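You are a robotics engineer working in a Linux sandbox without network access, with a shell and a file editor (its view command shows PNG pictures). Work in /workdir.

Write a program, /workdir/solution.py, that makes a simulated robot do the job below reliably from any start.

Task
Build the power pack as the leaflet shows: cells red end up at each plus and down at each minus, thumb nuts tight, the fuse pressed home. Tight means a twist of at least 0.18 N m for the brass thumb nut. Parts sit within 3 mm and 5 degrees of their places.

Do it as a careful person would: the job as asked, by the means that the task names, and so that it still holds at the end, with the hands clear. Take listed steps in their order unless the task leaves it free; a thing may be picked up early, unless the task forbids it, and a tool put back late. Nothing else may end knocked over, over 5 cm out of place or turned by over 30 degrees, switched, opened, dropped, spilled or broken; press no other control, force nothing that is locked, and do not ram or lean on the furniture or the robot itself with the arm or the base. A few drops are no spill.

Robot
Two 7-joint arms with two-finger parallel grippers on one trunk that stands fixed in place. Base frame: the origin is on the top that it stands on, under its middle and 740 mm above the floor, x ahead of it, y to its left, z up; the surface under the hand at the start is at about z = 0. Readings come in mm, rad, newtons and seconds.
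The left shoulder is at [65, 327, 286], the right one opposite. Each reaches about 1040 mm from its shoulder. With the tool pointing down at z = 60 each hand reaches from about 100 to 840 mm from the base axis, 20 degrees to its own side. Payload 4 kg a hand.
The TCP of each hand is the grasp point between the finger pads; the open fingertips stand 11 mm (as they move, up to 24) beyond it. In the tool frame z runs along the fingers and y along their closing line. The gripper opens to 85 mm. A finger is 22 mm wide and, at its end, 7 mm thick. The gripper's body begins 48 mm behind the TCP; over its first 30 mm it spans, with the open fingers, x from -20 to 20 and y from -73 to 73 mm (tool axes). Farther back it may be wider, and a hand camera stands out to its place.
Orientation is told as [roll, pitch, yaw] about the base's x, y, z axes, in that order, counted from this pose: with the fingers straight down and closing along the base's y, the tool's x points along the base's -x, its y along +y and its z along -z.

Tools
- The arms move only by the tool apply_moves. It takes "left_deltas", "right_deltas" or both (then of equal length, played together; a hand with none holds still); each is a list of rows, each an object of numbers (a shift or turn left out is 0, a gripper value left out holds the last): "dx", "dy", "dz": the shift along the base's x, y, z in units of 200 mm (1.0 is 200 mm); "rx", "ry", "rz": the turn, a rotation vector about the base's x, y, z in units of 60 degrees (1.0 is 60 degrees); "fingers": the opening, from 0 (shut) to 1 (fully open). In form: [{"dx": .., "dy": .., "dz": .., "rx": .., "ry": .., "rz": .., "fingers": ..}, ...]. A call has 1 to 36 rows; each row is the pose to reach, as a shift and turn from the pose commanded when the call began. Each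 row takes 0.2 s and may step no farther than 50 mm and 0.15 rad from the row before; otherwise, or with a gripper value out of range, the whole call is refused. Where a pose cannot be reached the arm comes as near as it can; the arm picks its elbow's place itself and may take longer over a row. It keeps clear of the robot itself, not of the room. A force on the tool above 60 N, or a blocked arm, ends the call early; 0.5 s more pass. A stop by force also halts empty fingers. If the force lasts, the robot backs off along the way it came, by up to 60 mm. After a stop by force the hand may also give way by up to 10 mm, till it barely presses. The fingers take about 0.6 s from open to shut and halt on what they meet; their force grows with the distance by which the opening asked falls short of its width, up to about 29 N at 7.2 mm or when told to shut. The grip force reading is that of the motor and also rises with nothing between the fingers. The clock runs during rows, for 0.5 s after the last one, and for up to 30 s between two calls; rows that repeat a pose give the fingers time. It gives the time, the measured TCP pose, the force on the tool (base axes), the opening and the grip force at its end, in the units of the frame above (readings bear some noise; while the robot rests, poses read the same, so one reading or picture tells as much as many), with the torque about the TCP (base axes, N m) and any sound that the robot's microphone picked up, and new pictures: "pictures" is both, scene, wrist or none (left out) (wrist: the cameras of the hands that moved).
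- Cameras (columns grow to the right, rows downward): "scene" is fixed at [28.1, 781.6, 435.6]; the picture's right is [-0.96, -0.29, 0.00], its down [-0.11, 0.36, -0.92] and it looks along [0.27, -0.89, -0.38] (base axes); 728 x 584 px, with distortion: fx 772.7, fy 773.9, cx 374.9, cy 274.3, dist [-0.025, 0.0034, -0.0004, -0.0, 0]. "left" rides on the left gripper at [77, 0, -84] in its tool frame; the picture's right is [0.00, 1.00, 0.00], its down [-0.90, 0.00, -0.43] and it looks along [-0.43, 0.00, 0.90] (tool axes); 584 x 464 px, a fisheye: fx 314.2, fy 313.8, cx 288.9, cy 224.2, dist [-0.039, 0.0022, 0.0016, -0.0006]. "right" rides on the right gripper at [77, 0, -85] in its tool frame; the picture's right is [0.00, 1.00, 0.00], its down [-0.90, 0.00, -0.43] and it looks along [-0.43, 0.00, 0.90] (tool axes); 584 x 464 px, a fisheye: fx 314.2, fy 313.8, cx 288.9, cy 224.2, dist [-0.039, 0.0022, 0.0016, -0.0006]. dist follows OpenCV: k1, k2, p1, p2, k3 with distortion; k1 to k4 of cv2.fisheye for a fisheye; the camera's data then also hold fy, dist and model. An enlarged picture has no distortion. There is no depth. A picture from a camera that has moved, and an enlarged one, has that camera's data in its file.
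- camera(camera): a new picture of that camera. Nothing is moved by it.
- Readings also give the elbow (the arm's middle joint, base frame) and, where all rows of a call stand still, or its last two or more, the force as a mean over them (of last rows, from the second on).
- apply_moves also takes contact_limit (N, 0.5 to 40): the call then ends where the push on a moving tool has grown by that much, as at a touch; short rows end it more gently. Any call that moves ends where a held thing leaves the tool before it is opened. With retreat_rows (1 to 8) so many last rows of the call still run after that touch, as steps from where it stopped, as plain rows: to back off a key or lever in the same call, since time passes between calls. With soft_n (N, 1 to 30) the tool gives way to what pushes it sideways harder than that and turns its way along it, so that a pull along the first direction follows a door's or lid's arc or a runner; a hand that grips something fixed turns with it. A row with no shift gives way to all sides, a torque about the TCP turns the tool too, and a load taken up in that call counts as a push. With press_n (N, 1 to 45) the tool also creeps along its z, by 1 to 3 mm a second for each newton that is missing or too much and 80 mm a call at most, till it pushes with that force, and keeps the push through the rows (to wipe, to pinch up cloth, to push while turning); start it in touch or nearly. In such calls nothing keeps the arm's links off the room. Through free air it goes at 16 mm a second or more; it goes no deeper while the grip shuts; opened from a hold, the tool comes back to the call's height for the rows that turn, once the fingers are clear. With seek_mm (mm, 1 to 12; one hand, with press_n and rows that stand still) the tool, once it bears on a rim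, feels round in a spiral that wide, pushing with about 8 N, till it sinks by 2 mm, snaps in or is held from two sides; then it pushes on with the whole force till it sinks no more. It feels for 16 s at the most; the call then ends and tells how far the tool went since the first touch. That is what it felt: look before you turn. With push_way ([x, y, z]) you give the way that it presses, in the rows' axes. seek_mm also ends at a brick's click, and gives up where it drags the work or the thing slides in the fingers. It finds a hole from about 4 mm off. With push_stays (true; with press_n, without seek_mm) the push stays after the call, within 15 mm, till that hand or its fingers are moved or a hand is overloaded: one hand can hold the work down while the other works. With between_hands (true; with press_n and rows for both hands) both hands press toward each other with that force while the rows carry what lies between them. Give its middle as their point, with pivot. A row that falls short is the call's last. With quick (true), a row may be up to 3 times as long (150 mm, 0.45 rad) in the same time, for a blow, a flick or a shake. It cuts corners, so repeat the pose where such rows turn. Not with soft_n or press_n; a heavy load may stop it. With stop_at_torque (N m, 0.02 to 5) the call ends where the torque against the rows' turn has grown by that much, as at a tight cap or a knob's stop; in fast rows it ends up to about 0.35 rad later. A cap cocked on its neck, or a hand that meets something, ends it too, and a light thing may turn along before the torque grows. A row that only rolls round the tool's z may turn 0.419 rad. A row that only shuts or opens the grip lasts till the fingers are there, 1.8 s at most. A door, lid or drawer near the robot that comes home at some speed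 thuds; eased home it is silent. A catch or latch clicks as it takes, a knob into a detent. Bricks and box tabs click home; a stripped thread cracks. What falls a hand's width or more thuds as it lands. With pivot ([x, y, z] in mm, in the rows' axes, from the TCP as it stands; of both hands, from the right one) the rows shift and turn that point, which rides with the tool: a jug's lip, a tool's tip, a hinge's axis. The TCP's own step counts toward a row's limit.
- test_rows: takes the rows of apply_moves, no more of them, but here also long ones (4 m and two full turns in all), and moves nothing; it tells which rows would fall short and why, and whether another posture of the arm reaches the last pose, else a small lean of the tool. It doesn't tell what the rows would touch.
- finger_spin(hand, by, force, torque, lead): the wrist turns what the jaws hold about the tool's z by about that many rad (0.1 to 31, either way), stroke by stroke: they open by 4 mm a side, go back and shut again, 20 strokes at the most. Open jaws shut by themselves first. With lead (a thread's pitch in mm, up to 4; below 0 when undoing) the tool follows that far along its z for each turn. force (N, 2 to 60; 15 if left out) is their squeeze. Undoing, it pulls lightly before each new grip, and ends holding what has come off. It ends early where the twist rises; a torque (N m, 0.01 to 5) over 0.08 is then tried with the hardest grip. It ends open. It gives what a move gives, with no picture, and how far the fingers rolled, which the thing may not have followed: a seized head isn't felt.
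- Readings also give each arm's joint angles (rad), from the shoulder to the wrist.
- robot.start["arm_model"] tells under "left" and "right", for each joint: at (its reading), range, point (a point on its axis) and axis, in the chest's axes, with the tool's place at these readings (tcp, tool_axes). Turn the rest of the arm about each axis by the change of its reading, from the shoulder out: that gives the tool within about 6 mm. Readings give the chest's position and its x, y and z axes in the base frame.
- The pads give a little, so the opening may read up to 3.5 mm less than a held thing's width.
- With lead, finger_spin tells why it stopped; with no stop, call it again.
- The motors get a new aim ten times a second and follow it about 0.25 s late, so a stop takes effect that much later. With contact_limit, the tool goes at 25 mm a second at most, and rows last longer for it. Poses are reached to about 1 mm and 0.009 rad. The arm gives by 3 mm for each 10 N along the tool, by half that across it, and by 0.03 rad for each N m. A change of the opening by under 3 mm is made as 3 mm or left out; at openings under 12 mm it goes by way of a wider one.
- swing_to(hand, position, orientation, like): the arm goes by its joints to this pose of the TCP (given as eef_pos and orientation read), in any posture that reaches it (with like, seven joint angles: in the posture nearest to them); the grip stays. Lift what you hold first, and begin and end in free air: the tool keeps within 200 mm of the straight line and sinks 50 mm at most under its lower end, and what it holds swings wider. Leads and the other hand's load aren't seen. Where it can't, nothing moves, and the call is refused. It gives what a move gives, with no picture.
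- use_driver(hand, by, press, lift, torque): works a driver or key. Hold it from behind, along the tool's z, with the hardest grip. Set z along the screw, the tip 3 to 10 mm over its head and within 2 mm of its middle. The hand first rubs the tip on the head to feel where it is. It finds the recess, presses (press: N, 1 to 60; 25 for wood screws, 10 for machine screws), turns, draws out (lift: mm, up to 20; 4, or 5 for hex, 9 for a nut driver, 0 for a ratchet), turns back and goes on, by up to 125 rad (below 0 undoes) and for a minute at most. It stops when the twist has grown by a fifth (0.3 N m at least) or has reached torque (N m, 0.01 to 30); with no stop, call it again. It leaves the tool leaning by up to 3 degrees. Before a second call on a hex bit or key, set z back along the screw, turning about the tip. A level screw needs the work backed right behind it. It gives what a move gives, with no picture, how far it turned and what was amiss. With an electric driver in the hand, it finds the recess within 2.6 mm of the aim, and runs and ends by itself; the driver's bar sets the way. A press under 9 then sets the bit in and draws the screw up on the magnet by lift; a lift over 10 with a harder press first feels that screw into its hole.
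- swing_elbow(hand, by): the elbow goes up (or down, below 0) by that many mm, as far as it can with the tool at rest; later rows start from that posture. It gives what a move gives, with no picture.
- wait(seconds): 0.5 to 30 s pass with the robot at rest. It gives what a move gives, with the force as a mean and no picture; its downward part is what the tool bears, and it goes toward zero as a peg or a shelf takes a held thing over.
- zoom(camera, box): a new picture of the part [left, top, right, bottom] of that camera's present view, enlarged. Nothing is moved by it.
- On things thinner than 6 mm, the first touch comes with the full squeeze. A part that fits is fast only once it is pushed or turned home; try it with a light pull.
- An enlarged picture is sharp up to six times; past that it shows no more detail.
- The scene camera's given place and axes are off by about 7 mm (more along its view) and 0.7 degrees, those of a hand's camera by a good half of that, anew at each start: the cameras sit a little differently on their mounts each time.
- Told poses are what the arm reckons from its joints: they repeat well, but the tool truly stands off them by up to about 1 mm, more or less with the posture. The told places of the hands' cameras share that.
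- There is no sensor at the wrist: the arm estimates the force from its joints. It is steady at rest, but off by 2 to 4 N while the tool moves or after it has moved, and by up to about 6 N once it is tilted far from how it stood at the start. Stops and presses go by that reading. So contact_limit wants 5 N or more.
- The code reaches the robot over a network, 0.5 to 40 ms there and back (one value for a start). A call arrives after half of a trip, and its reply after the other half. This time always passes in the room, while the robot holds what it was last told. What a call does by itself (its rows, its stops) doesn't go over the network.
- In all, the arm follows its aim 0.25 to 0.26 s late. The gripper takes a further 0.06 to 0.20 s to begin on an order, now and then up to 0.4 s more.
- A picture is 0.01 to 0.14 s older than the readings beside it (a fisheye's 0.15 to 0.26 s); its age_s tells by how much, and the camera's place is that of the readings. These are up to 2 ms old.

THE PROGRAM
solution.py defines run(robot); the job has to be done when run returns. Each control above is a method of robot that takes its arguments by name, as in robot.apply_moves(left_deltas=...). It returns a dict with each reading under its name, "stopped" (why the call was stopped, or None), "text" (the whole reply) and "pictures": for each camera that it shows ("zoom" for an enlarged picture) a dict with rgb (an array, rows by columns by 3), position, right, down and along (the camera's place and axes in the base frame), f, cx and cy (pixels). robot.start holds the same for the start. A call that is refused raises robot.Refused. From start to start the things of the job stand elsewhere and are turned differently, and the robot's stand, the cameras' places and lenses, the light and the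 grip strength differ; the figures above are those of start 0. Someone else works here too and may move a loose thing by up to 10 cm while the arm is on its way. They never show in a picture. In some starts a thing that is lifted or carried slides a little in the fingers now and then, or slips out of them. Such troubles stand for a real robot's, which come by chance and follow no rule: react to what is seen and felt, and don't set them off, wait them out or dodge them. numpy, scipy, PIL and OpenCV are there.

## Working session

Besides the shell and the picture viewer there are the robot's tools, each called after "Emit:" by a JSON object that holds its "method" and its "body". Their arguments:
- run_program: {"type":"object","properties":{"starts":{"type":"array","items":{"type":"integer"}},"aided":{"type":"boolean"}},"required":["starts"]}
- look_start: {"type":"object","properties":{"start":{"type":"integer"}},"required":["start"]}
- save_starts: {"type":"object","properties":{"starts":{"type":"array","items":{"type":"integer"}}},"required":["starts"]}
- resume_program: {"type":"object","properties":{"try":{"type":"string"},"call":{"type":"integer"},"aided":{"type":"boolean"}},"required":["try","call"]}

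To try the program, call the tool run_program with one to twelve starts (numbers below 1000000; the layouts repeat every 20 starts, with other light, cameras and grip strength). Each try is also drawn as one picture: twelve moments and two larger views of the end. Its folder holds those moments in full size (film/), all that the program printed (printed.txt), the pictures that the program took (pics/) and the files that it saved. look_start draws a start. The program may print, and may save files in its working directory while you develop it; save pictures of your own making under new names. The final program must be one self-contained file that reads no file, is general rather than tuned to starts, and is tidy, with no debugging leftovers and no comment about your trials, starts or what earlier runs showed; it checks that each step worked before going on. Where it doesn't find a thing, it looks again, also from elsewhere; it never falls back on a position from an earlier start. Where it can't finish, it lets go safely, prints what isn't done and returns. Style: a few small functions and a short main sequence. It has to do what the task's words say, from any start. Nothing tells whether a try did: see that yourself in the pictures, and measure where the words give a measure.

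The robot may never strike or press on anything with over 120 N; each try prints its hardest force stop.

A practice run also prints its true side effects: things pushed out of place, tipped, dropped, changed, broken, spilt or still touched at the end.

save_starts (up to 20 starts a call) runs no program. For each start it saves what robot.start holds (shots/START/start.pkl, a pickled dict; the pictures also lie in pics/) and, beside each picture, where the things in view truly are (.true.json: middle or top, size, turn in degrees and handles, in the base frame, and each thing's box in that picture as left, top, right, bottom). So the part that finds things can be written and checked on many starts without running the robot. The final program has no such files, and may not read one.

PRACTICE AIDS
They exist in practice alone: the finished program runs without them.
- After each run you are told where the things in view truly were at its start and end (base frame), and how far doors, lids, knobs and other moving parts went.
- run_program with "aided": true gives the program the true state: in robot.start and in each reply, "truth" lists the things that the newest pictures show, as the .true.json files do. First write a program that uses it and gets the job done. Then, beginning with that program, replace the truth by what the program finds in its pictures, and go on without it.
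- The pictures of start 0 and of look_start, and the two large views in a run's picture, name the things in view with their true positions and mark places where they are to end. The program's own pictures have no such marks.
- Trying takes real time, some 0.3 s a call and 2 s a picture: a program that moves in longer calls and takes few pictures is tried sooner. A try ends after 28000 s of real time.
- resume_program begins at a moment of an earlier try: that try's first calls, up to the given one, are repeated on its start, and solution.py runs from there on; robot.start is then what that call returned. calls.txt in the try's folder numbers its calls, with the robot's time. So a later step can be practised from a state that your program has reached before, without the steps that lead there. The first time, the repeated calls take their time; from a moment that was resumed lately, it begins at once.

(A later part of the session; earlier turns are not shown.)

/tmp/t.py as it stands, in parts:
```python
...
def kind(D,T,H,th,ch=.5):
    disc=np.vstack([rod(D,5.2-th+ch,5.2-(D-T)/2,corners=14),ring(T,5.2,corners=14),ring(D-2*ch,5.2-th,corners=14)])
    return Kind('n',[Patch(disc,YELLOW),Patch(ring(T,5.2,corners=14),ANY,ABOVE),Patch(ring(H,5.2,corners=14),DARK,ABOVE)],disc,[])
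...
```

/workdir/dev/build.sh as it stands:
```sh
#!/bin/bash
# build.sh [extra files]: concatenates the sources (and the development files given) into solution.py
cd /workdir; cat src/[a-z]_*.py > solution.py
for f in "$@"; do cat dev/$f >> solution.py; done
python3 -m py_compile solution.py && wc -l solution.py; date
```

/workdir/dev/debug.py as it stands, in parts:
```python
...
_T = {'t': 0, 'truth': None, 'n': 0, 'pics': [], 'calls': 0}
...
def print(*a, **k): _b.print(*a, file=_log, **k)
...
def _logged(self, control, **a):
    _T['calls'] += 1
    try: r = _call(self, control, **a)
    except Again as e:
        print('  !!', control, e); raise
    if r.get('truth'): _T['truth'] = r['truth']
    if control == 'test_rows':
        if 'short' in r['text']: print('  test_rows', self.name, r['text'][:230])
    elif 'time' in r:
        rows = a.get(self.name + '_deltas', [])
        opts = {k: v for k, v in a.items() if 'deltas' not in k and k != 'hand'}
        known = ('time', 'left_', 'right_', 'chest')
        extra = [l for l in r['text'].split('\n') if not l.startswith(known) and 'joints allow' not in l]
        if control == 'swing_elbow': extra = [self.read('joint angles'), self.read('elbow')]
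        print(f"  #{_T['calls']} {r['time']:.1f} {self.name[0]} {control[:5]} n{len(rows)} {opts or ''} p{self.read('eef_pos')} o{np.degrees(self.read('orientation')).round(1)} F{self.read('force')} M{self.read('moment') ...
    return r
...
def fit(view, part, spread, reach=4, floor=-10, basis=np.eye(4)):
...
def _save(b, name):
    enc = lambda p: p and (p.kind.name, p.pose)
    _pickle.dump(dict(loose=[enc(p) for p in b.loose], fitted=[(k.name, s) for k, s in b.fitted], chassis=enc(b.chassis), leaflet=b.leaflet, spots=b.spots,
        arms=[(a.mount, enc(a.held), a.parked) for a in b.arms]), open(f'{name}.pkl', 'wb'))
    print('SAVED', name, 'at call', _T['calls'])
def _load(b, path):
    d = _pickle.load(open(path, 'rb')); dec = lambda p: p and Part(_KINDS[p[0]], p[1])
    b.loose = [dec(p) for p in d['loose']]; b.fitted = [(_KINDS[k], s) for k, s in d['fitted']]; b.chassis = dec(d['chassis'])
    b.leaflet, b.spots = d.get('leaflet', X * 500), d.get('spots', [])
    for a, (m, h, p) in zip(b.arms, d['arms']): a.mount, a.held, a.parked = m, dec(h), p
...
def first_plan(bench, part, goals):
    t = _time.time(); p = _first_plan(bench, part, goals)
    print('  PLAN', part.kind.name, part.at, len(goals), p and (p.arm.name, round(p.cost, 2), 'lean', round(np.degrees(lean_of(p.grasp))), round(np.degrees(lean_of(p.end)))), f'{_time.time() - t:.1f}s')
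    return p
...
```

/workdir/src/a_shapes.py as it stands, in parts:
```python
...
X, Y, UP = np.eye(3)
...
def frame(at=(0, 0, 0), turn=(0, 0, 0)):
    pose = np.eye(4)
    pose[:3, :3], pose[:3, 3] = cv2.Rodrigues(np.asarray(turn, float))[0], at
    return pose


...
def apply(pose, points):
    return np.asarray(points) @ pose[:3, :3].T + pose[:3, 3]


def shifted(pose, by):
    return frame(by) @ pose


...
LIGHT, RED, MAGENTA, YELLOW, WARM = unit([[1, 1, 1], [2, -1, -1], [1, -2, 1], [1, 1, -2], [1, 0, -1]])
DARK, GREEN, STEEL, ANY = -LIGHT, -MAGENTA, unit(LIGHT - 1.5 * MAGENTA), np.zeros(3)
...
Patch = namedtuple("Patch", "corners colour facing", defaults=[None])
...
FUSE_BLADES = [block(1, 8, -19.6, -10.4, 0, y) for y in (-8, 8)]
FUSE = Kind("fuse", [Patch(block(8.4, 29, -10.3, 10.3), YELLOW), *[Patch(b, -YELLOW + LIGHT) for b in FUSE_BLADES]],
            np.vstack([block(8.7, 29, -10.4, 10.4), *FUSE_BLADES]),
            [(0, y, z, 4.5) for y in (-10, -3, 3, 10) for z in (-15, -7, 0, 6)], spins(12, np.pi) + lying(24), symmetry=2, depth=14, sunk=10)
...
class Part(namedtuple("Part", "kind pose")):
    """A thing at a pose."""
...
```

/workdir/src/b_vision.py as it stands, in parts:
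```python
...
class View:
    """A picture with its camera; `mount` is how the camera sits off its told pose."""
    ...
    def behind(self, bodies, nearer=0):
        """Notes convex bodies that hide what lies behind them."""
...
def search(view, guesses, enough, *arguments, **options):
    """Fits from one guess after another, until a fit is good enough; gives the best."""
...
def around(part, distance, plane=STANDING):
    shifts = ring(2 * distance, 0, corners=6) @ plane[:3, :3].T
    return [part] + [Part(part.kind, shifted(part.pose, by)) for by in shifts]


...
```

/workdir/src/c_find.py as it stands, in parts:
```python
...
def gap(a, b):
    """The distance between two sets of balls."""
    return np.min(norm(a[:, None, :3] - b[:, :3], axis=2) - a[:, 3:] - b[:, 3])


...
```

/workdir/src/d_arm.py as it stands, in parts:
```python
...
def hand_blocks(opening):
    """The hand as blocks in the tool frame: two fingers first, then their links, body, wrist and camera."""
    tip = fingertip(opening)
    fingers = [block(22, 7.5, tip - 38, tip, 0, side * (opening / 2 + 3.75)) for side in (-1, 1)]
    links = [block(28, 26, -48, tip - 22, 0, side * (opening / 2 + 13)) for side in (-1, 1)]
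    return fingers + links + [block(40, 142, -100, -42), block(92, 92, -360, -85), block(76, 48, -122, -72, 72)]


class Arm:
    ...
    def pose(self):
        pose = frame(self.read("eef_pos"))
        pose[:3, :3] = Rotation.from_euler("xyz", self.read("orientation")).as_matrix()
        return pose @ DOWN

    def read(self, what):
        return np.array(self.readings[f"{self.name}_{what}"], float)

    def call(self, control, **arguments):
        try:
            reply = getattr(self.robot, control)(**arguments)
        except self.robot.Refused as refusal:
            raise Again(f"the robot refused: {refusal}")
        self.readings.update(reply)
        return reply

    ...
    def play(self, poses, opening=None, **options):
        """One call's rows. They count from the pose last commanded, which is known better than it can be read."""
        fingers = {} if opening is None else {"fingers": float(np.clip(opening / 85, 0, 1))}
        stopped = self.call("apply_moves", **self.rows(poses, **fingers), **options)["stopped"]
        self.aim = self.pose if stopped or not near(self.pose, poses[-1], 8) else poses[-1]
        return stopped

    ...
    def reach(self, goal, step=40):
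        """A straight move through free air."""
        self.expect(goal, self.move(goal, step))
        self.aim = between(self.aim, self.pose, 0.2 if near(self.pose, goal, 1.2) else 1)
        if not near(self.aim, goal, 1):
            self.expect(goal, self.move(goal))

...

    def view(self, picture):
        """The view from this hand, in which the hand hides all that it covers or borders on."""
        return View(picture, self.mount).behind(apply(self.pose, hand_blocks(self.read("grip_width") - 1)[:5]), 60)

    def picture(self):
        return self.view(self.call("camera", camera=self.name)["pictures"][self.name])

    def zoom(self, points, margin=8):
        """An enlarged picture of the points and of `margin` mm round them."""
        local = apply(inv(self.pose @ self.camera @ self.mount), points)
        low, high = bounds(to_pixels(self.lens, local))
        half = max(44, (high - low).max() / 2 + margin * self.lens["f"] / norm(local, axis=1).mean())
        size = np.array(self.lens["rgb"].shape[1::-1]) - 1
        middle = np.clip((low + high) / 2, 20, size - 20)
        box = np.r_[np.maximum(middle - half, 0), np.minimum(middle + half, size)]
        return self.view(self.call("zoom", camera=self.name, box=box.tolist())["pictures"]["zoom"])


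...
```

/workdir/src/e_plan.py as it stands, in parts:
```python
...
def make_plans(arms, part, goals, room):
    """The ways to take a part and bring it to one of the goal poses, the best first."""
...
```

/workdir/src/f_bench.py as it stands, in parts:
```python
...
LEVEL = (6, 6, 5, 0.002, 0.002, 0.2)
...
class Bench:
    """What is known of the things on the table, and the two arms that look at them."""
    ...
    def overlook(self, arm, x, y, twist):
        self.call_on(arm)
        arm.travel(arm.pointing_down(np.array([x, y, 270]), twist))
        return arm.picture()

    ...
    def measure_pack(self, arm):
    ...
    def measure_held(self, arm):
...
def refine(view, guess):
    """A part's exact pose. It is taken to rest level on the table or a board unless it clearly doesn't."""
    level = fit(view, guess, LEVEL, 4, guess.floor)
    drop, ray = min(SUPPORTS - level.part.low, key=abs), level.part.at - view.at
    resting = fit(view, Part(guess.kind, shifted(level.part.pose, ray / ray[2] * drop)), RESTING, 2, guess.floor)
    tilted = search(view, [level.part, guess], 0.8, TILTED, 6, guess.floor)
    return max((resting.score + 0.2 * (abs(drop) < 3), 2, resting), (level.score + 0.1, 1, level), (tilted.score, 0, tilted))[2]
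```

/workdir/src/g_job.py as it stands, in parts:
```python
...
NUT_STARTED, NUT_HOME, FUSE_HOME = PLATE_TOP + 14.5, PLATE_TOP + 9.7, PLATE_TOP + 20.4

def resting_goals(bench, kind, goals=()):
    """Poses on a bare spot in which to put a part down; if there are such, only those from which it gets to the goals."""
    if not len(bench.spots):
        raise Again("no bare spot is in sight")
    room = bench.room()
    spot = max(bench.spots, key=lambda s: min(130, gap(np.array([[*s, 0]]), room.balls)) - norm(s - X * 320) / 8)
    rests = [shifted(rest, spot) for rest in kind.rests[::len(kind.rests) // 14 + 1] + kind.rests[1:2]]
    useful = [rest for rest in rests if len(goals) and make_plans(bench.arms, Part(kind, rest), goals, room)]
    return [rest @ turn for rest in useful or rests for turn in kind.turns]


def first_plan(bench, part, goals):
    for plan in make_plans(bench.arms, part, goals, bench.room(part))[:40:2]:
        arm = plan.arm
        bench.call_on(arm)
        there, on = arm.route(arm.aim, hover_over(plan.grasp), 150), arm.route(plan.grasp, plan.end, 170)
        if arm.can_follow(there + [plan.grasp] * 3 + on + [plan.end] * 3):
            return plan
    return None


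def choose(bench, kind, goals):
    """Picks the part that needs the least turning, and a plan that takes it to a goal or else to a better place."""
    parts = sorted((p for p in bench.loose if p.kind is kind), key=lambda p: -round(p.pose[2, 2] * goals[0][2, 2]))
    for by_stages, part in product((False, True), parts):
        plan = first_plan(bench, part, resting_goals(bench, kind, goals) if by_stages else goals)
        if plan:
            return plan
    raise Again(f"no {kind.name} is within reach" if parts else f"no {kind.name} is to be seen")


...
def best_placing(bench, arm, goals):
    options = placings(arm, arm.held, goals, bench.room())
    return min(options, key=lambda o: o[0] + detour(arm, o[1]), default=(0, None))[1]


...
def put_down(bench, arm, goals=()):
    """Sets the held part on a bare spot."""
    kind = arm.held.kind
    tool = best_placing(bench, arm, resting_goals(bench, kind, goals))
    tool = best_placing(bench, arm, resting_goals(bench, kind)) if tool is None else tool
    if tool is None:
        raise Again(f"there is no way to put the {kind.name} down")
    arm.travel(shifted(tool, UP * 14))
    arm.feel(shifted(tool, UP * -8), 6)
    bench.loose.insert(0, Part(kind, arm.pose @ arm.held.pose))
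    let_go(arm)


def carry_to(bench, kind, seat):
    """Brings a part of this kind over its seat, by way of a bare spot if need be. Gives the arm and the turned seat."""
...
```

```bash
cd /workdir; python3 - <<'EOF'
p='src/d_arm.py'; s=open(p).read()
s=s.replace('''    def view(self, picture):
        """The view from this hand, in which the hand hides all that it covers or borders on."""
        return View(picture, self.mount).behind(apply(self.pose, hand_blocks(self.read("grip_width") - 1)[:5]), 60)

    def picture(self):
        return self.view(self.call("camera", camera=self.name)["pictures"][self.name])
''','''    def view(self, control="camera", **box):
        """The view from this hand once it is at rest, in which the hand hides all that it covers or borders on."""
        self.call("wait", seconds=0.5)
        picture, = self.call(control, camera=self.name, **box)["pictures"].values()
        return View(picture, self.mount).behind(apply(self.pose, hand_blocks(self.read("grip_width") - 1)[:5]), 60)
''')
s=s.replace('''        return self.view(self.call("zoom", camera=self.name, box=box.tolist())["pictures"]["zoom"])''','''        return self.view("zoom", box=box.tolist())''')
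open(p,'w').write(s)
p='src/a_shapes.py'; s=open(p).read()
s=s.replace("Patch(b, -YELLOW + LIGHT)","Patch(blade, ANY)").replace("for b in FUSE_BLADES","for blade in FUSE_BLADES")
open(p,'w').write(s)
p='src/f_bench.py'; s=open(p).read()
s=s.replace("return arm.picture()","return arm.view()")
s=s.replace("    level = fit(view, guess, LEVEL, 4, guess.floor)\n","    level = search(view, around(guess, 3), 0.8, LEVEL, 4, guess.floor)\n")
open(p,'w').write(s)
p='src/g_job.py'; s=open(p).read()
a=s.index('def resting_goals'); b=s.index('def first_plan')
s=s[:a]+'''def resting_places(bench, kind, goals):
    """Poses for a part on bare spots, each with all its turns; those come first from which it gets to the goals best."""
    room = bench.room()
    spots = [spot for spot in bench.spots if gap(np.array([[*spot, 0]]), room.balls) > 50]
    stable = [rest for rest in kind.rests if not (kind is FUSE and Part(kind, rest).upright)]
    rests = [shifted(rest, spot) for spot in spots[::len(spots) // 5 + 1] for rest in stable[:1] + stable[1::2]]
    rests.sort(key=lambda rest: min([plan.cost for plan in make_plans(bench.arms, Part(kind, rest), goals, room)] + [99]))
    return [[rest @ turn for turn in kind.turns] for rest in rests]


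'''+s[b:]
s=s.replace('''    for by_stages, part in product((False, True), parts):
        plan = first_plan(bench, part, resting_goals(bench, kind, goals) if by_stages else goals)
        if plan:
            return plan
''','''    for by_stages in (False, True):
        for part, ends in product(parts, resting_places(bench, kind, goals) if by_stages and parts else [goals]):
            plan = first_plan(bench, part, ends)
            if plan:
                return plan
''')
s=s.replace('''    tool = best_placing(bench, arm, resting_goals(bench, kind, goals))
    tool = best_placing(bench, arm, resting_goals(bench, kind)) if tool is None else tool
    if tool is None:''','''    tools = (best_placing(bench, arm, place) for place in resting_places(bench, kind, goals))
    tool = next((tool for tool in tools if tool is not None), None)
    if tool is None:''')
open(p,'w').write(s)
p='dev/debug.py'; s=open(p).read()
s=s.replace("    elif 'time' in r:","    elif control in ('wait', 'zoom', 'camera') and not _T.get('all'): pass\n    elif 'time' in r:")
s=s.replace("'joints allow' not in l]","'joints allow' not in l]\n        extra = [l.replace('the force on the tool', 'F')[:150] for l in extra]")
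s=s.replace("print('  PLAN', part.kind.name, part.at, len(goals), p and (p.arm.name, round(p.cost, 2),","print('  PLAN', part.kind.name, part.at, goals[0][:3, 3], p and (p.arm.name, round(float(p.cost), 2),")
open(p,'w').write(s)
EOF
cat > dev/exp8.py <<'EOF'
def truth_of(name):
    return [(t['centre'], t['yaw'], t['tilt']) for t in _T['truth'] if name in t['name']]
def run(robot):
    bench = Bench(robot); _load(bench, '/workdir/runs/024_start28/step16.pkl')
    seat = frame((0, 0, FUSE_HOME), UP * np.pi / 2)
    arm, seat = carry_to(bench, FUSE, seat)
    bench.measure_pack(arm); bench.measure_held(arm)
    tool = bench.chassis.pose @ seat @ inv(arm.held.pose)
    print('TOOL', tool[:3, 3], truth_of('fuse'), truth_of('plate'))
    arm.reach(shifted(tool, UP * 13))
    bench.measure_held(arm); print(truth_of('fuse'))
    _save(bench, 'fuse_over')
    for dz in range(12, -6, -1):
        arm.play([shifted(tool, UP * dz)] * 3)
        print('DZ', dz, (arm.pose[:3, 3] - tool[:3, 3]).round(1), arm.read('force'))
        if arm.read('force')[2] > 35: break
    arm.view(); print(truth_of('fuse'))
EOF
dev/build.sh debug.py exp8.py
```

```text
1271 solution.py
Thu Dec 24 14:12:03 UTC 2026
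```

Emit:
{"method": "resume_program", "body": {"try": "024_start28", "call": 554, "aided": true}}

```text
start 28: the program ran to its end; ended at 1189 s after 64 calls; force stops 0; side effects: pp fuse is still touched; picture: runs/026_start28/film.png
truly, at the start (base frame, mm): power pack chassis middle [367.0, -23.0, 45.0], turned -69.0 degrees; pack cell middle [224.0, 274.0, 41.0], turned 28.0 degrees; pack cell middle [258.0, 218.0, 41.0], turned -85.0 degrees; pack cell middle [302.0, 292.0, 41.0], turned -85.0 degrees; pack cell middle [307.0, 222.0, 41.0], turned -85.0 degrees; pack cell middle [352.0, 296.0, 41.0], turned -85.0 degrees; pack cell middle [357.0, 226.0, 41.0], turned -85.0 degrees; pack cell middle [402.0, 300.0, 41.0], turned -85.0 degrees; pack cell middle [407.0, 230.0, 41.0], turned -85.0 degrees; contact plate middle [430.0, -266.0, 28.0], turned -90.0 degrees; spacer tube middle [335.0, -216.0, 42.0], turned -90.0 degrees; spacer tube middle [335.0, -316.0, 42.0], turned -90.0 degrees; brass thumb nut middle [228.0, -156.0, 16.0], turned -133.0 degrees; brass thumb nut middle [236.0, -316.0, 16.0], turned -100.0 degrees; yellow fuse middle [210.0, -264.0, 13.0], turned -142.0 degrees; pack cells board middle [330.0, 259.0, 12.0], turned -85.0 degrees
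truly, at the end (base frame, mm): power pack chassis middle [366.0, -19.0, 45.0], turned -73.0 degrees; pack cell middle [373.0, 22.0, 40.0], turned 75.0 degrees; pack cell middle [360.0, -60.0, 40.0], turned -99.0 degrees; pack cell middle [395.0, -50.0, 40.0], turned 77.0 degrees; pack cell middle [345.0, -13.0, 40.0], turned -96.0 degrees; pack cell middle [338.0, 11.0, 40.0], turned -89.0 degrees; pack cell middle [387.0, -26.0, 40.0], turned -101.0 degrees; pack cell middle [380.0, -2.0, 40.0], turned 96.0 degrees; pack cell middle [353.0, -36.0, 40.0], turned -84.0 degrees; contact plate middle [366.0, -19.0, 81.0], turned -73.0 degrees; spacer tube middle [346.0, 46.0, 38.0], turned -75.0 degrees; spacer tube middle [386.0, -84.0, 38.0], turned -116.0 degrees; brass thumb nut middle [386.0, -84.0, 84.0], turned -177.0 degrees; brass thumb nut middle [346.0, 46.0, 84.0], turned -96.0 degrees; yellow fuse middle [366.0, -20.0, 93.0], turned -75.0 degrees; power pack leaflet middle [602.0, 20.0, 133.0], turned -90.0 degrees
```

```bash
cd /workdir; cat runs/026*/printed.txt | tail; grep -v "^  #\|None" runs/026*/log.txt | cut -c1-140; grep -h "click\|sound" runs/026*/log.txt | cut -c1-250
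```

```text
  PLAN fuse [ 210.   -260.     12.35] [280.   -80.     8.35] ('left', 0.96, 'lean', 10, 10) 0.8s
  fit1 fuse s=0.75 at[ 206.82 -258.51   12.94] d[0.82 1.49 0.59] turn[ 0.  -0.  -7.2] z[-0.61  0.79 -0.  ]
  fit2 fuse s=0.75 at[ 206.82 -258.52   12.94] d[-2.18  1.48  0.59] turn[ 0.  -0.  -7.2] z[-0.61  0.79 -0.  ]
  fit3 fuse s=0.75 at[ 206.82 -258.51   12.93] d[-0.68 -1.11  0.58] turn[ 0.  -0.  -7.2] z[-0.61  0.79 -0.  ]
  fit4 fuse s=0.76 at[ 206.81 -258.51   12.91] d[ 2.31 -1.11  0.56] turn[ 0.  -0.  -7.2] z[-0.61  0.79  0.  ]
  fit5 fuse s=0.76 at[ 206.81 -258.51   12.91] d[3.81 1.49 0.56] turn[ 0.  -0.  -7.2] z[-0.61  0.79  0.  ]
  fit6 fuse s=0.75 at[ 206.82 -258.52   12.94] d[2.32 4.08 0.59] turn[ 0.  -0.  -7.2] z[-0.61  0.79 -0.  ]
  fit7 fuse s=0.75 at[ 206.82 -258.52   12.94] d[-0.68  4.08  0.59] turn[ 0.  -0.  -7.2] z[-0.61  0.79 -0.  ]
  fit8 fuse s=0.76 at[ 206.76 -258.43   12.35] d[0. 0. 0.] turn[-0. -0. -0.] z[-0.61  0.79 -0.  ]
  fit9 fuse s=0.75 at[ 206.84 -258.5    12.95] d[0.03 0.01 0.04] turn[ 0.4 -0.4 -0.1] z[-0.61  0.79  0.  ]
  fit10 fuse s=0.75 at[ 206.83 -258.5    12.94] d[0.83 1.5  0.59] turn[ 0.3 -0.3 -7.3] z[-0.61  0.79  0.  ]
  fit11 fuse s=0.45 at[ 207.01 -256.84   27.88] d[1.01 1.16 0.28] turn[-0.   0.   7.8] z[0. 0. 1.]
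  fit12 fuse s=0.45 at[ 207.08 -256.89   28.26] d[-1.92  1.11  0.66] turn[-0.   0.   7.7] z[0. 0. 1.]
  fit13 fuse s=0.45 at[ 207.   -256.83   27.82] d[-0.5  -1.42  0.22] turn[-0.   0.   7.7] z[0. 0. 1.]
  fit14 fuse s=0.26 at[ 205.24 -254.89   26.61] d[ 0.74  0.51 -0.99] turn[-0.   0.  -4.8] z[0. 0. 1.]
  fit15 fuse s=0.45 at[ 206.93 -256.78   27.49] d[ 3.93  1.22 -0.11] turn[-0.   0.   7.8] z[0. 0. 1.]
  fit16 fuse s=0.45 at[ 207.02 -256.85   27.95] d[2.52 3.75 0.35] turn[-0.   0.   7.8] z[0. 0. 1.]
  fit17 fuse s=0.33 at[ 207.09 -256.9    28.32] d[-0.41  3.69  0.72] turn[-0.   0.   7.8] z[0. 0. 1.]
  fit18 fuse s=0.45 at[ 206.95 -256.8    27.6 ] d[-0.02 -0.    0.  ] turn[-0.  0.  0.] z[0. 0. 1.]
  fit19 fuse s=0.63 at[ 206.61 -257.1    27.9 ] d[-0.39 -0.26  0.02] turn[-2.2  3.2  0.9] z[0.06 0.04 1.  ]
  fit20 fuse s=0.66 at[ 206.2  -256.68   26.73] d[ 0.2   1.32 -0.87] turn[-0.3  4.3  8.5] z[0.07 0.01 1.  ]
  PLAN fuse [ 206.76 -258.43   12.35] [280.   -80.     8.35] ('left', 0.76, 'lean', 10, 10) 0.9s
  FEEL left -0.6
  fit21 fuse s=0.86 at[ 207.84 -257.93  115.12] d[ 0.45 -1.01 -1.01] turn[ 0.1  0.1 -0.2] z[-0.61  0.79 -0.  ]
  FEEL left 5.1
  PLAN fuse [279.76 -80.05   5.42] [366.07 -17.25  97.78] ('left', 12.43, 'lean', 42, 48) 0.3s
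  fit22 fuse s=0.86 at[282.05 -78.54   4.74] d[ 0.29 -0.49 -0.61] turn[-0.   0.  -0.2] z[-0.97 -0.26  0.  ]
  fit23 fuse s=0.86 at[282.19 -78.5    4.35] d[0.   0.01 0.  ] turn[-0. -0. -0.] z[-0.97 -0.26  0.  ]
  fit24 fuse s=0.86 at[282.05 -78.54   4.77] d[-0.   -0.    0.02] turn[-0.2  0.1 -0. ] z[-0.97 -0.26  0.  ]
  fit25 fuse s=0.45 at[279.39 -80.89  21.12] d[ 1.63 -0.84  0.51] turn[ 0.   0.  -0.2] z[ 0. -0.  1.]
  fit26 fuse s=0.47 at[279.66 -80.76  20.41] d[-1.1  -0.72 -0.19] turn[ 0.   0.  -0.2] z[ 0. -0.  1.]
  fit27 fuse s=0.43 at[278.73 -77.64  20.65] d[-0.53 -0.19  0.05] turn[-0.   0.  -0.1] z[0. 0. 1.]
  fit28 fuse s=0.28 at[278.36 -77.66  21.52] d[ 2.1  -0.21  0.91] turn[ 0.   0.  -0.1] z[ 0. -0.  1.]
  fit29 fuse s=0.29 at[279.1  -81.02  21.88] d[ 4.34 -0.98  1.27] turn[ 0.   0.  -0.2] z[ 0. -0.  1.]
  fit30 fuse s=0.29 at[279.12 -81.01  21.81] d[2.87 1.63 1.21] turn[ 0.   0.  -0.2] z[ 0. -0.  1.]
  fit31 fuse s=0.45 at[279.41 -80.88  21.05] d[0.16 1.77 0.45] turn[ 0.   0.  -0.2] z[ 0. -0.  1.]
  fit32 fuse s=0.47 at[279.97 -80.62  19.6 ] d[0.02 0.08 0.  ] turn[0. 0. 0.] z[ 0. -0.  1.]
  fit33 fuse s=0.63 at[279.53 -80.2   20.42] d[-0.12  0.56  0.01] turn[4.2 0.9 1.8] z[ 0.02 -0.07  1.  ]
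  fit34 fuse s=0.56 at[279.19 -80.33  21.02] d[ 1.43 -0.28  0.42] turn[4.1 1.7 1.6] z[ 0.03 -0.07  1.  ]
  PLAN fuse [282.19 -78.5    4.35] [366.07 -17.25  97.78] ('left', 12.24, 'lean', 42, 48) 0.3s
  FEEL left -0.6
  fit35 fuse s=0.77 at[280.31 -76.61 115.85] d[ 0.52 -1.58 -1.53] turn[ 0.2 -1.4 -0.2] z[-0.96 -0.27  0.02]
  fit36 contact plate s=0.60 at[365.65 -17.62  76.69] d[-0.43 -0.41 -0.69] turn[ 0.  -0.5  0. ] z[-0.01 -0.    1.  ]
  fit37 contact plate s=0.60 at[365.66 -17.62  76.69] d[-9.43 -0.41 -0.68] turn[ 0.  -0.5  0. ] z[-0.01 -0.    1.  ]
  fit38 contact plate s=0.61 at[365.65 -17.62  76.69] d[-4.93 -8.2  -0.69] turn[ 0.  -0.5  0. ] z[-0.01 -0.    1.  ]
  fit39 contact plate s=0.34 at[362.32  -9.27  76.22] d[ 0.74  0.15 -1.16] turn[ 0.  -0.3 -0. ] z[-0.01 -0.    1.  ]
  fit40 contact plate s=0.60 at[365.65 -17.62  76.69] d[ 8.56 -0.41 -0.69] turn[ 0.  -0.5  0. ] z[-0.01 -0.    1.  ]
  fit41 contact plate s=0.60 at[365.65 -17.63  76.69] d[ 4.07  7.38 -0.69] turn[ 0.  -0.5  0. ] z[-0.01 -0.    1.  ]
  fit42 contact plate s=0.60 at[365.65 -17.62  76.69] d[-4.93  7.38 -0.69] turn[ 0.  -0.5  0. ] z[-0.01 -0.    1.  ]
  fit43 fuse s=0.68 at[366.83 -16.78 138.63] d[-0.41 -0.38 -0.9 ] turn[ 0.1 -0.6 -0.1] z[0.01 0.   1.  ]
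  fit44 fuse s=0.08 at[371.5  -15.71 130.45] d[ 2.83 -0.16  1.22] turn[ 0.   0.5 -0. ] z[-0.01 -0.    1.  ]
  fit45 fuse s=0.19 at[364.28 -17.44 133.34] d[-1.35 -0.5  -0.55] turn[-0.   0.5  0. ] z[-0.01 -0.    1.  ]
  fit46 fuse s=0.68 at[364.84 -17.21 138.22] d[ 1.51 -0.52 -4.33] turn[-0.1  0.6  0. ] z[-0.01 -0.    1.  ]
  fit47 fuse s=0.71 at[366.65 -16.8  138.61] d[ 5.49 -0.4  -0.75] turn[ 0.  -0.7 -0.1] z[0.01 0.   1.  ]
  fit48 fuse s=0.21 at[365.56 -16.89 146.93] d[-4.31 -0.56 -0.47] turn[-0.  -0.4 -0. ] z[0.01 0.   1.  ]
  fit49 fuse s=0.62 at[367.04 -16.72 138.67] d[-3.28 -0.37  4.11] turn[ 0.1 -0.4 -0.1] z[ 0.01 -0.    1.  ]
TOOL [385.08 -13.91 107.54] [([366.0, -19.0, 134.0], -75.0, 1)] [([366.0, -19.0, 81.0], -73.0, 0)]
  fit50 fuse s=0.67 at[365.86 -17.14 110.39] d[-0.27  0.    0.16] turn[-0.  -0.2 -0. ] z[-0. -0.  1.]
  fit51 fuse s=0.25 at[366.55 -16.58 105.48] d[-2.19 -0.39  3.01] turn[-0.1 -0.   0. ] z[-0.01 -0.    1.  ]
  fit52 fuse s=0.33 at[364.29 -17.46 104.83] d[-0.41 -0.18 -0.01] turn[-0.   1.2  0. ] z[-0.03 -0.01  1.  ]
  fit53 fuse s=0.73 at[364.73 -17.35 110.23] d[ 2.04 -0.11 -4.11] turn[-0.1 -2.  -0. ] z[0.03 0.01 1.  ]
  fit54 fuse s=0.18 at[362.95 -17.9  114.28] d[ 0.84 -0.04 -0.41] turn[-0.   1.2  0. ] z[-0.03 -0.01  1.  ]
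  fit55 fuse s=0.22 at[365.98 -16.66 118.99] d[-3.25 -0.34 -0.84] turn[-0.  -0.1  0. ] z[-0.01 -0.    1.  ]
  fit56 fuse s=0.61 at[366.2  -16.65 110.47] d[-3.01 -0.37  4.97] turn[-0.   0.3 -0. ] z[-0.01 -0.    1.  ]
[([365.0, -19.0, 105.0], -75.0, 2)]
SAVED fuse_over at call 44
DZ 12 [ 0.5  0.7 12.2] [ 1.  -0.8  3.2]
DZ 11 [-0.4  0.2 10.8] [ 1.4 -0.9  3.4]
DZ 10 [-0.2  0.2  9.7] [ 1.1 -1.3  3.5]
DZ 9 [-0.2  0.2  9.1] [ 1.8 -1.6  4.3]
DZ 8 [-0.1  0.2  8.6] [ 1.1 -1.6  5.7]
DZ 7 [0.1 0.3 8.1] [ 0.9 -1.5  6.5]
DZ 6 [0.2 0.2 7.6] [ 1.  -1.1  7.1]
DZ 5 [0.2 0.  6.9] [ 0.4 -0.4  8. ]
DZ 4 [0.3 0.  6.8] [ 0.3 -0.2  9.8]
DZ 3 [ 0.3 -0.1  6.5] [ 0.4  0.3 11.3]
DZ 2 [ 0.5 -0.2  5.6] [ 1.2  0.8 11. ]
DZ 1 [ 0.5 -0.2  5.6] [ 1.2  0.8 11.1]
DZ 0 [ 0.6 -0.2  5.3] [ 0.8  1.4 12.4]
DZ -1 [ 0.4 -0.5  4.9] [ 0.5  1.8 14. ]
DZ -2 [ 0.4 -0.4  4.4] [ 0.1  0.5 15.6]
DZ -3 [ 0.5 -0.5  4.4] [-0.2  2.  16.6]
DZ -4 [ 0.9 -0.5  0.5] [ 1.2 -0.2 13.4]
DZ -5 [ 0.8 -0.4  0.5] [ 1.6 -1.7 13.8]
[([366.0, -20.0, 93.0], -75.0, 2)]
```

```bash
cd /workdir; wc -l src/*.py dev/*.py dev/*.sh; cat dev/build.sh; cat src/a_shapes.py
```

```text
  201 src/a_shapes.py
  166 src/b_vision.py
   76 src/c_find.py
  200 src/d_arm.py
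   96 src/e_plan.py
  170 src/f_bench.py
  237 src/g_job.py
  108 dev/debug.py
   15 dev/exp1.py
   21 dev/exp2.py
   28 dev/exp3.py
   20 dev/exp4.py
   13 dev/exp5.py
   12 dev/exp6.py
   14 dev/exp7.py
   17 dev/exp8.py
   17 dev/geo1.py
   59 dev/geo2.py
   60 dev/lib0.py
   14 dev/off.py
   21 dev/sheet.py
   14 dev/tile.py
   36 dev/tscan.py
   80 dev/vis0.py
    5 dev/build.sh
    3 dev/sum.sh
 1703 total
#!/bin/bash
# build.sh [extra files]: concatenates the sources (and the development files given) into solution.py
cd /workdir; cat src/[a-z]_*.py > solution.py
for f in "$@"; do cat dev/$f >> solution.py; done
python3 -m py_compile solution.py && wc -l solution.py; date
"""Builds the power pack: cells, spacers, contact plate, thumb nuts, fuse.

Each part is found with the hand cameras, measured by fitting its outline to an
enlarged picture, measured again in the fingers and then set on its seat.
Lengths are in mm, angles in rad, and a pose is a 4 x 4 matrix.
"""
from collections import namedtuple
from contextlib import suppress
from itertools import product

import cv2
import numpy as np
from numpy.linalg import inv, norm
from scipy import ndimage
from scipy.spatial.transform import Rotation


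    """A step went wrong; it can be tried anew after another look."""


class GiveUp(Exception):
    """A step cannot be done."""


# ---------------------------------------------------------------- geometry

X, Y, UP = np.eye(3)


def unit(v):
    return np.asarray(v, float) / np.maximum(norm(v, axis=-1, keepdims=True), 1e-9)


def frame(at=(0, 0, 0), turn=(0, 0, 0)):
    pose = np.eye(4)
    pose[:3, :3], pose[:3, 3] = cv2.Rodrigues(np.asarray(turn, float))[0], at
    return pose


def axes(at, y, z):
    pose = frame(at)
    pose[:3, :3] = np.transpose([np.cross(y, z), y, z])
    return pose


def spin(angle):
    return frame(turn=UP * angle)


def spins(count, span=2 * np.pi):
    return [spin(span * i / count) for i in range(count)]


def apply(pose, points):
    return np.asarray(points) @ pose[:3, :3].T + pose[:3, 3]


def shifted(pose, by):
    return frame(by) @ pose


def turn_between(a, b):
    return Rotation.from_matrix(b[:3, :3] @ a[:3, :3].T).as_rotvec()


def apart(a, b):
    return norm(a[:3, 3] - b[:3, 3])


def angle_between(u, v):
    return np.arctan2(norm(np.cross(u, v)), u @ v)


def ring(size, z, x=0, y=0, corners=24):
    a = np.arange(corners) * 2 * np.pi / corners
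    return np.c_[x + size / 2 * np.cos(a), y + size / 2 * np.sin(a), np.full(corners, z)]


def rod(size, low, high, x=0, y=0, corners=24):
    return np.vstack([ring(size, z, x, y, corners) for z in (low, high)])


def block(length, width, low, high, x=0, y=0):
    return np.array(list(product((x - length / 2, x + length / 2), (y - width / 2, y + width / 2), (low, high))))


def bounds(points):
    return points.min(0), points.max(0)


# ---------------------------------------------------------------- the parts

LIGHT, RED, MAGENTA, YELLOW, WARM = unit([[1, 1, 1], [2, -1, -1], [1, -2, 1], [1, 1, -2], [1, 0, -1]])
DARK, GREEN, STEEL, ANY = -LIGHT, -MAGENTA, unit(LIGHT - 1.5 * MAGENTA), np.zeros(3)

# A convex patch whose outline shows in a picture: its corners, the colour in which it differs
# from what is around it, and the way that it must face the camera (longer: from more sides).
Patch = namedtuple("Patch", "corners colour facing", defaults=[None])
ABOVE, STEEP = UP * 4, UP * 1.06
COLUMNS, ROWS, STUDS = (-37.5, -12.5, 12.5, 37.5), (-18, 18), (-68, 68)
BOARD_TOP, BLOCK_TOP, PLATE_TOP, STUD_TOP, LEAFLET_WIDTH = 8, 27, 76.8, 89.4, 420
STANDING, FLIPPED = np.eye(4), frame(turn=X * np.pi)


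class Kind:
    """A sort of part: its looks, its body (also as balls), the attitudes in which it can rest and its symmetry.

    It is gripped along its y axis, at most `depth` below its top. Where it stands, a holder may hide `sunk` of its foot.
    """

    def __init__(self, name, patches, body, balls=(), rests=(), symmetry=1, depth=0, sunk=-9):
        self.name, self.patches, self.body, self.depth, self.sunk = name, patches, body, depth, sunk
        self.balls, self.width, self.turns = np.array(balls, float), np.ptp(body[:, 1]), spins(symmetry)
        self.rests = [shifted(rest, -UP * apply(rest, body)[:, 2].min()) for rest in rests]


def lying(count, span=2 * np.pi):
    return [turn @ frame(turn=Y * np.pi / 2) for turn in spins(count, span)]


def stick(radius, low, high, x=0):
    return [(x, 0, z, radius) for z in np.linspace(low + radius, high - radius, int((high - low) / radius))]


def slab(length, width, z, radius, step):
    xs, ys = (np.linspace(radius - s / 2, s / 2 - radius, int(s / step) + 1) for s in (length, width))
    return [(x, y, z, radius) for x in xs for y in ys]


CELL_BODY = np.vstack([rod(18.3, -31.5, 31.5), rod(16.3, -32.5, 32.5)])
CELL = Kind("cell", [
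    Patch(CELL_BODY, MAGENTA), Patch(np.vstack([rod(18.15, 24.5, 31.5), ring(16.2, 32.5)]), WARM),
    Patch(ring(7.6, 32.7), STEEL, ABOVE), Patch(ring(13.35, -32.7), STEEL, -ABOVE),
], CELL_BODY, stick(9, -32.5, 32.5), [STANDING, FLIPPED] + lying(24), symmetry=24, depth=18, sunk=17)

TUBE = Kind("spacer tube", [
    Patch(rod(14, -34.3, 34.3), ANY), Patch(ring(6, 33), DARK, UP * 1.5), Patch(ring(6, -33), DARK, -UP * 1.5),
], rod(14, -34.3, 34.3), stick(7, -34.3, 34.3), [STANDING] + lying(12, np.pi), symmetry=24, depth=18)

PLATE = Kind("contact plate", [
    Patch(block(160, 56, -4, 0), GREEN), Patch(block(14, 14, 0, 12, -39), RED),
    Patch(block(14, 14, 0, 12, 39), MAGENTA), Patch(block(34, 11.5, 0, 10), MAGENTA),
    *[Patch(ring(7, 0, x), MAGENTA, UP * 1.5) for x in STUDS],
    *[Patch(block(42.2, 12, 0.1, 0.1, x, y), MAGENTA, ABOVE) for x in (-25, 25) for y in (-19, 19)],
], block(160, 56, -4, 0), slab(160, 56, -2, 3, 9) + slab(92, 14, 5, 7, 12), spins(72), depth=6)

NUT_DISC = np.vstack([rod(26, -5.6, 4.8, corners=14), rod(25.4, -6, 5.2, corners=14)])
NUT = Kind("thumb nut", [
    Patch(NUT_DISC, YELLOW), Patch(ring(25.4, 5.2, corners=14), ANY, ABOVE), Patch(ring(7, 5.2, corners=14), DARK, ABOVE),
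], np.vstack([NUT_DISC, ring(12, -9.7)]), [(*p, 6) for p in ring(15, 0, corners=8)], [STANDING], symmetry=14, depth=8)

FUSE_BLADES = [block(1, 8, -19.6, -10.4, 0, y) for y in (-8, 8)]
FUSE = Kind("fuse", [Patch(block(8.4, 29, -10.3, 10.3), YELLOW), *[Patch(blade, ANY) for blade in FUSE_BLADES]],
            np.vstack([block(8.7, 29, -10.4, 10.4), *FUSE_BLADES]),
            [(0, y, z, 4.5) for y in (-10, -3, 3, 10) for z in (-15, -7, 0, 6)], spins(12, np.pi) + lying(24), symmetry=2, depth=14, sunk=10)

CHASSIS = Kind("chassis", [
    Patch(block(104, 64, 4, BLOCK_TOP), DARK), Patch(block(169.2, 89, 4, 4), ANY),
    *[Patch(block(20.1, 12, BLOCK_TOP, BLOCK_TOP, x), c, ABOVE) for x, c in zip(COLUMNS, (RED, LIGHT) * 2)],
    *[Patch(ring(10, 7.8, x, y, 12), LIGHT, UP * 1.03) for x in COLUMNS for y in ROWS],
    *[Patch(ring(2.9, STUD_TOP, x, 0, 12), LIGHT, UP * 1.3) for x in STUDS],
], block(170, 90, 0, 4), slab(170, 90, 0, 4, 9) + slab(104, 64, 18, 9, 12)
    + stick(3, 0, STUD_TOP, -68) + stick(3, 0, STUD_TOP, 68), spins(72))

STUD_TIPS = Kind("studs", [
    *[Patch(np.vstack([rod(5, PLATE_TOP + 1, STUD_TOP - 1.2, x, 0, 12), ring(2.9, STUD_TOP, x, 0, 12)]), MAGENTA)
      for x in STUDS],
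], block(141, 5, PLATE_TOP, STUD_TOP))


class Part(namedtuple("Part", "kind pose")):
    """A thing at a pose."""

    @property
    def at(self):
        return self.pose[:3, 3]

    @property
    def body(self):
        return apply(self.pose, self.kind.body)

    @property
    def balls(self):
        return np.c_[apply(self.pose, self.kind.balls[:, :3]), self.kind.balls[:, 3]]

    @property
    def low(self):
        return self.body[:, 2].min()

    @property
    def top(self):
        return self.body[:, 2].max()

    @property
    def upright(self):
        return abs(self.pose[2, 2]) > 0.85

    @property
    def floor(self):
        return self.low + self.kind.sunk if self.upright else -9
```

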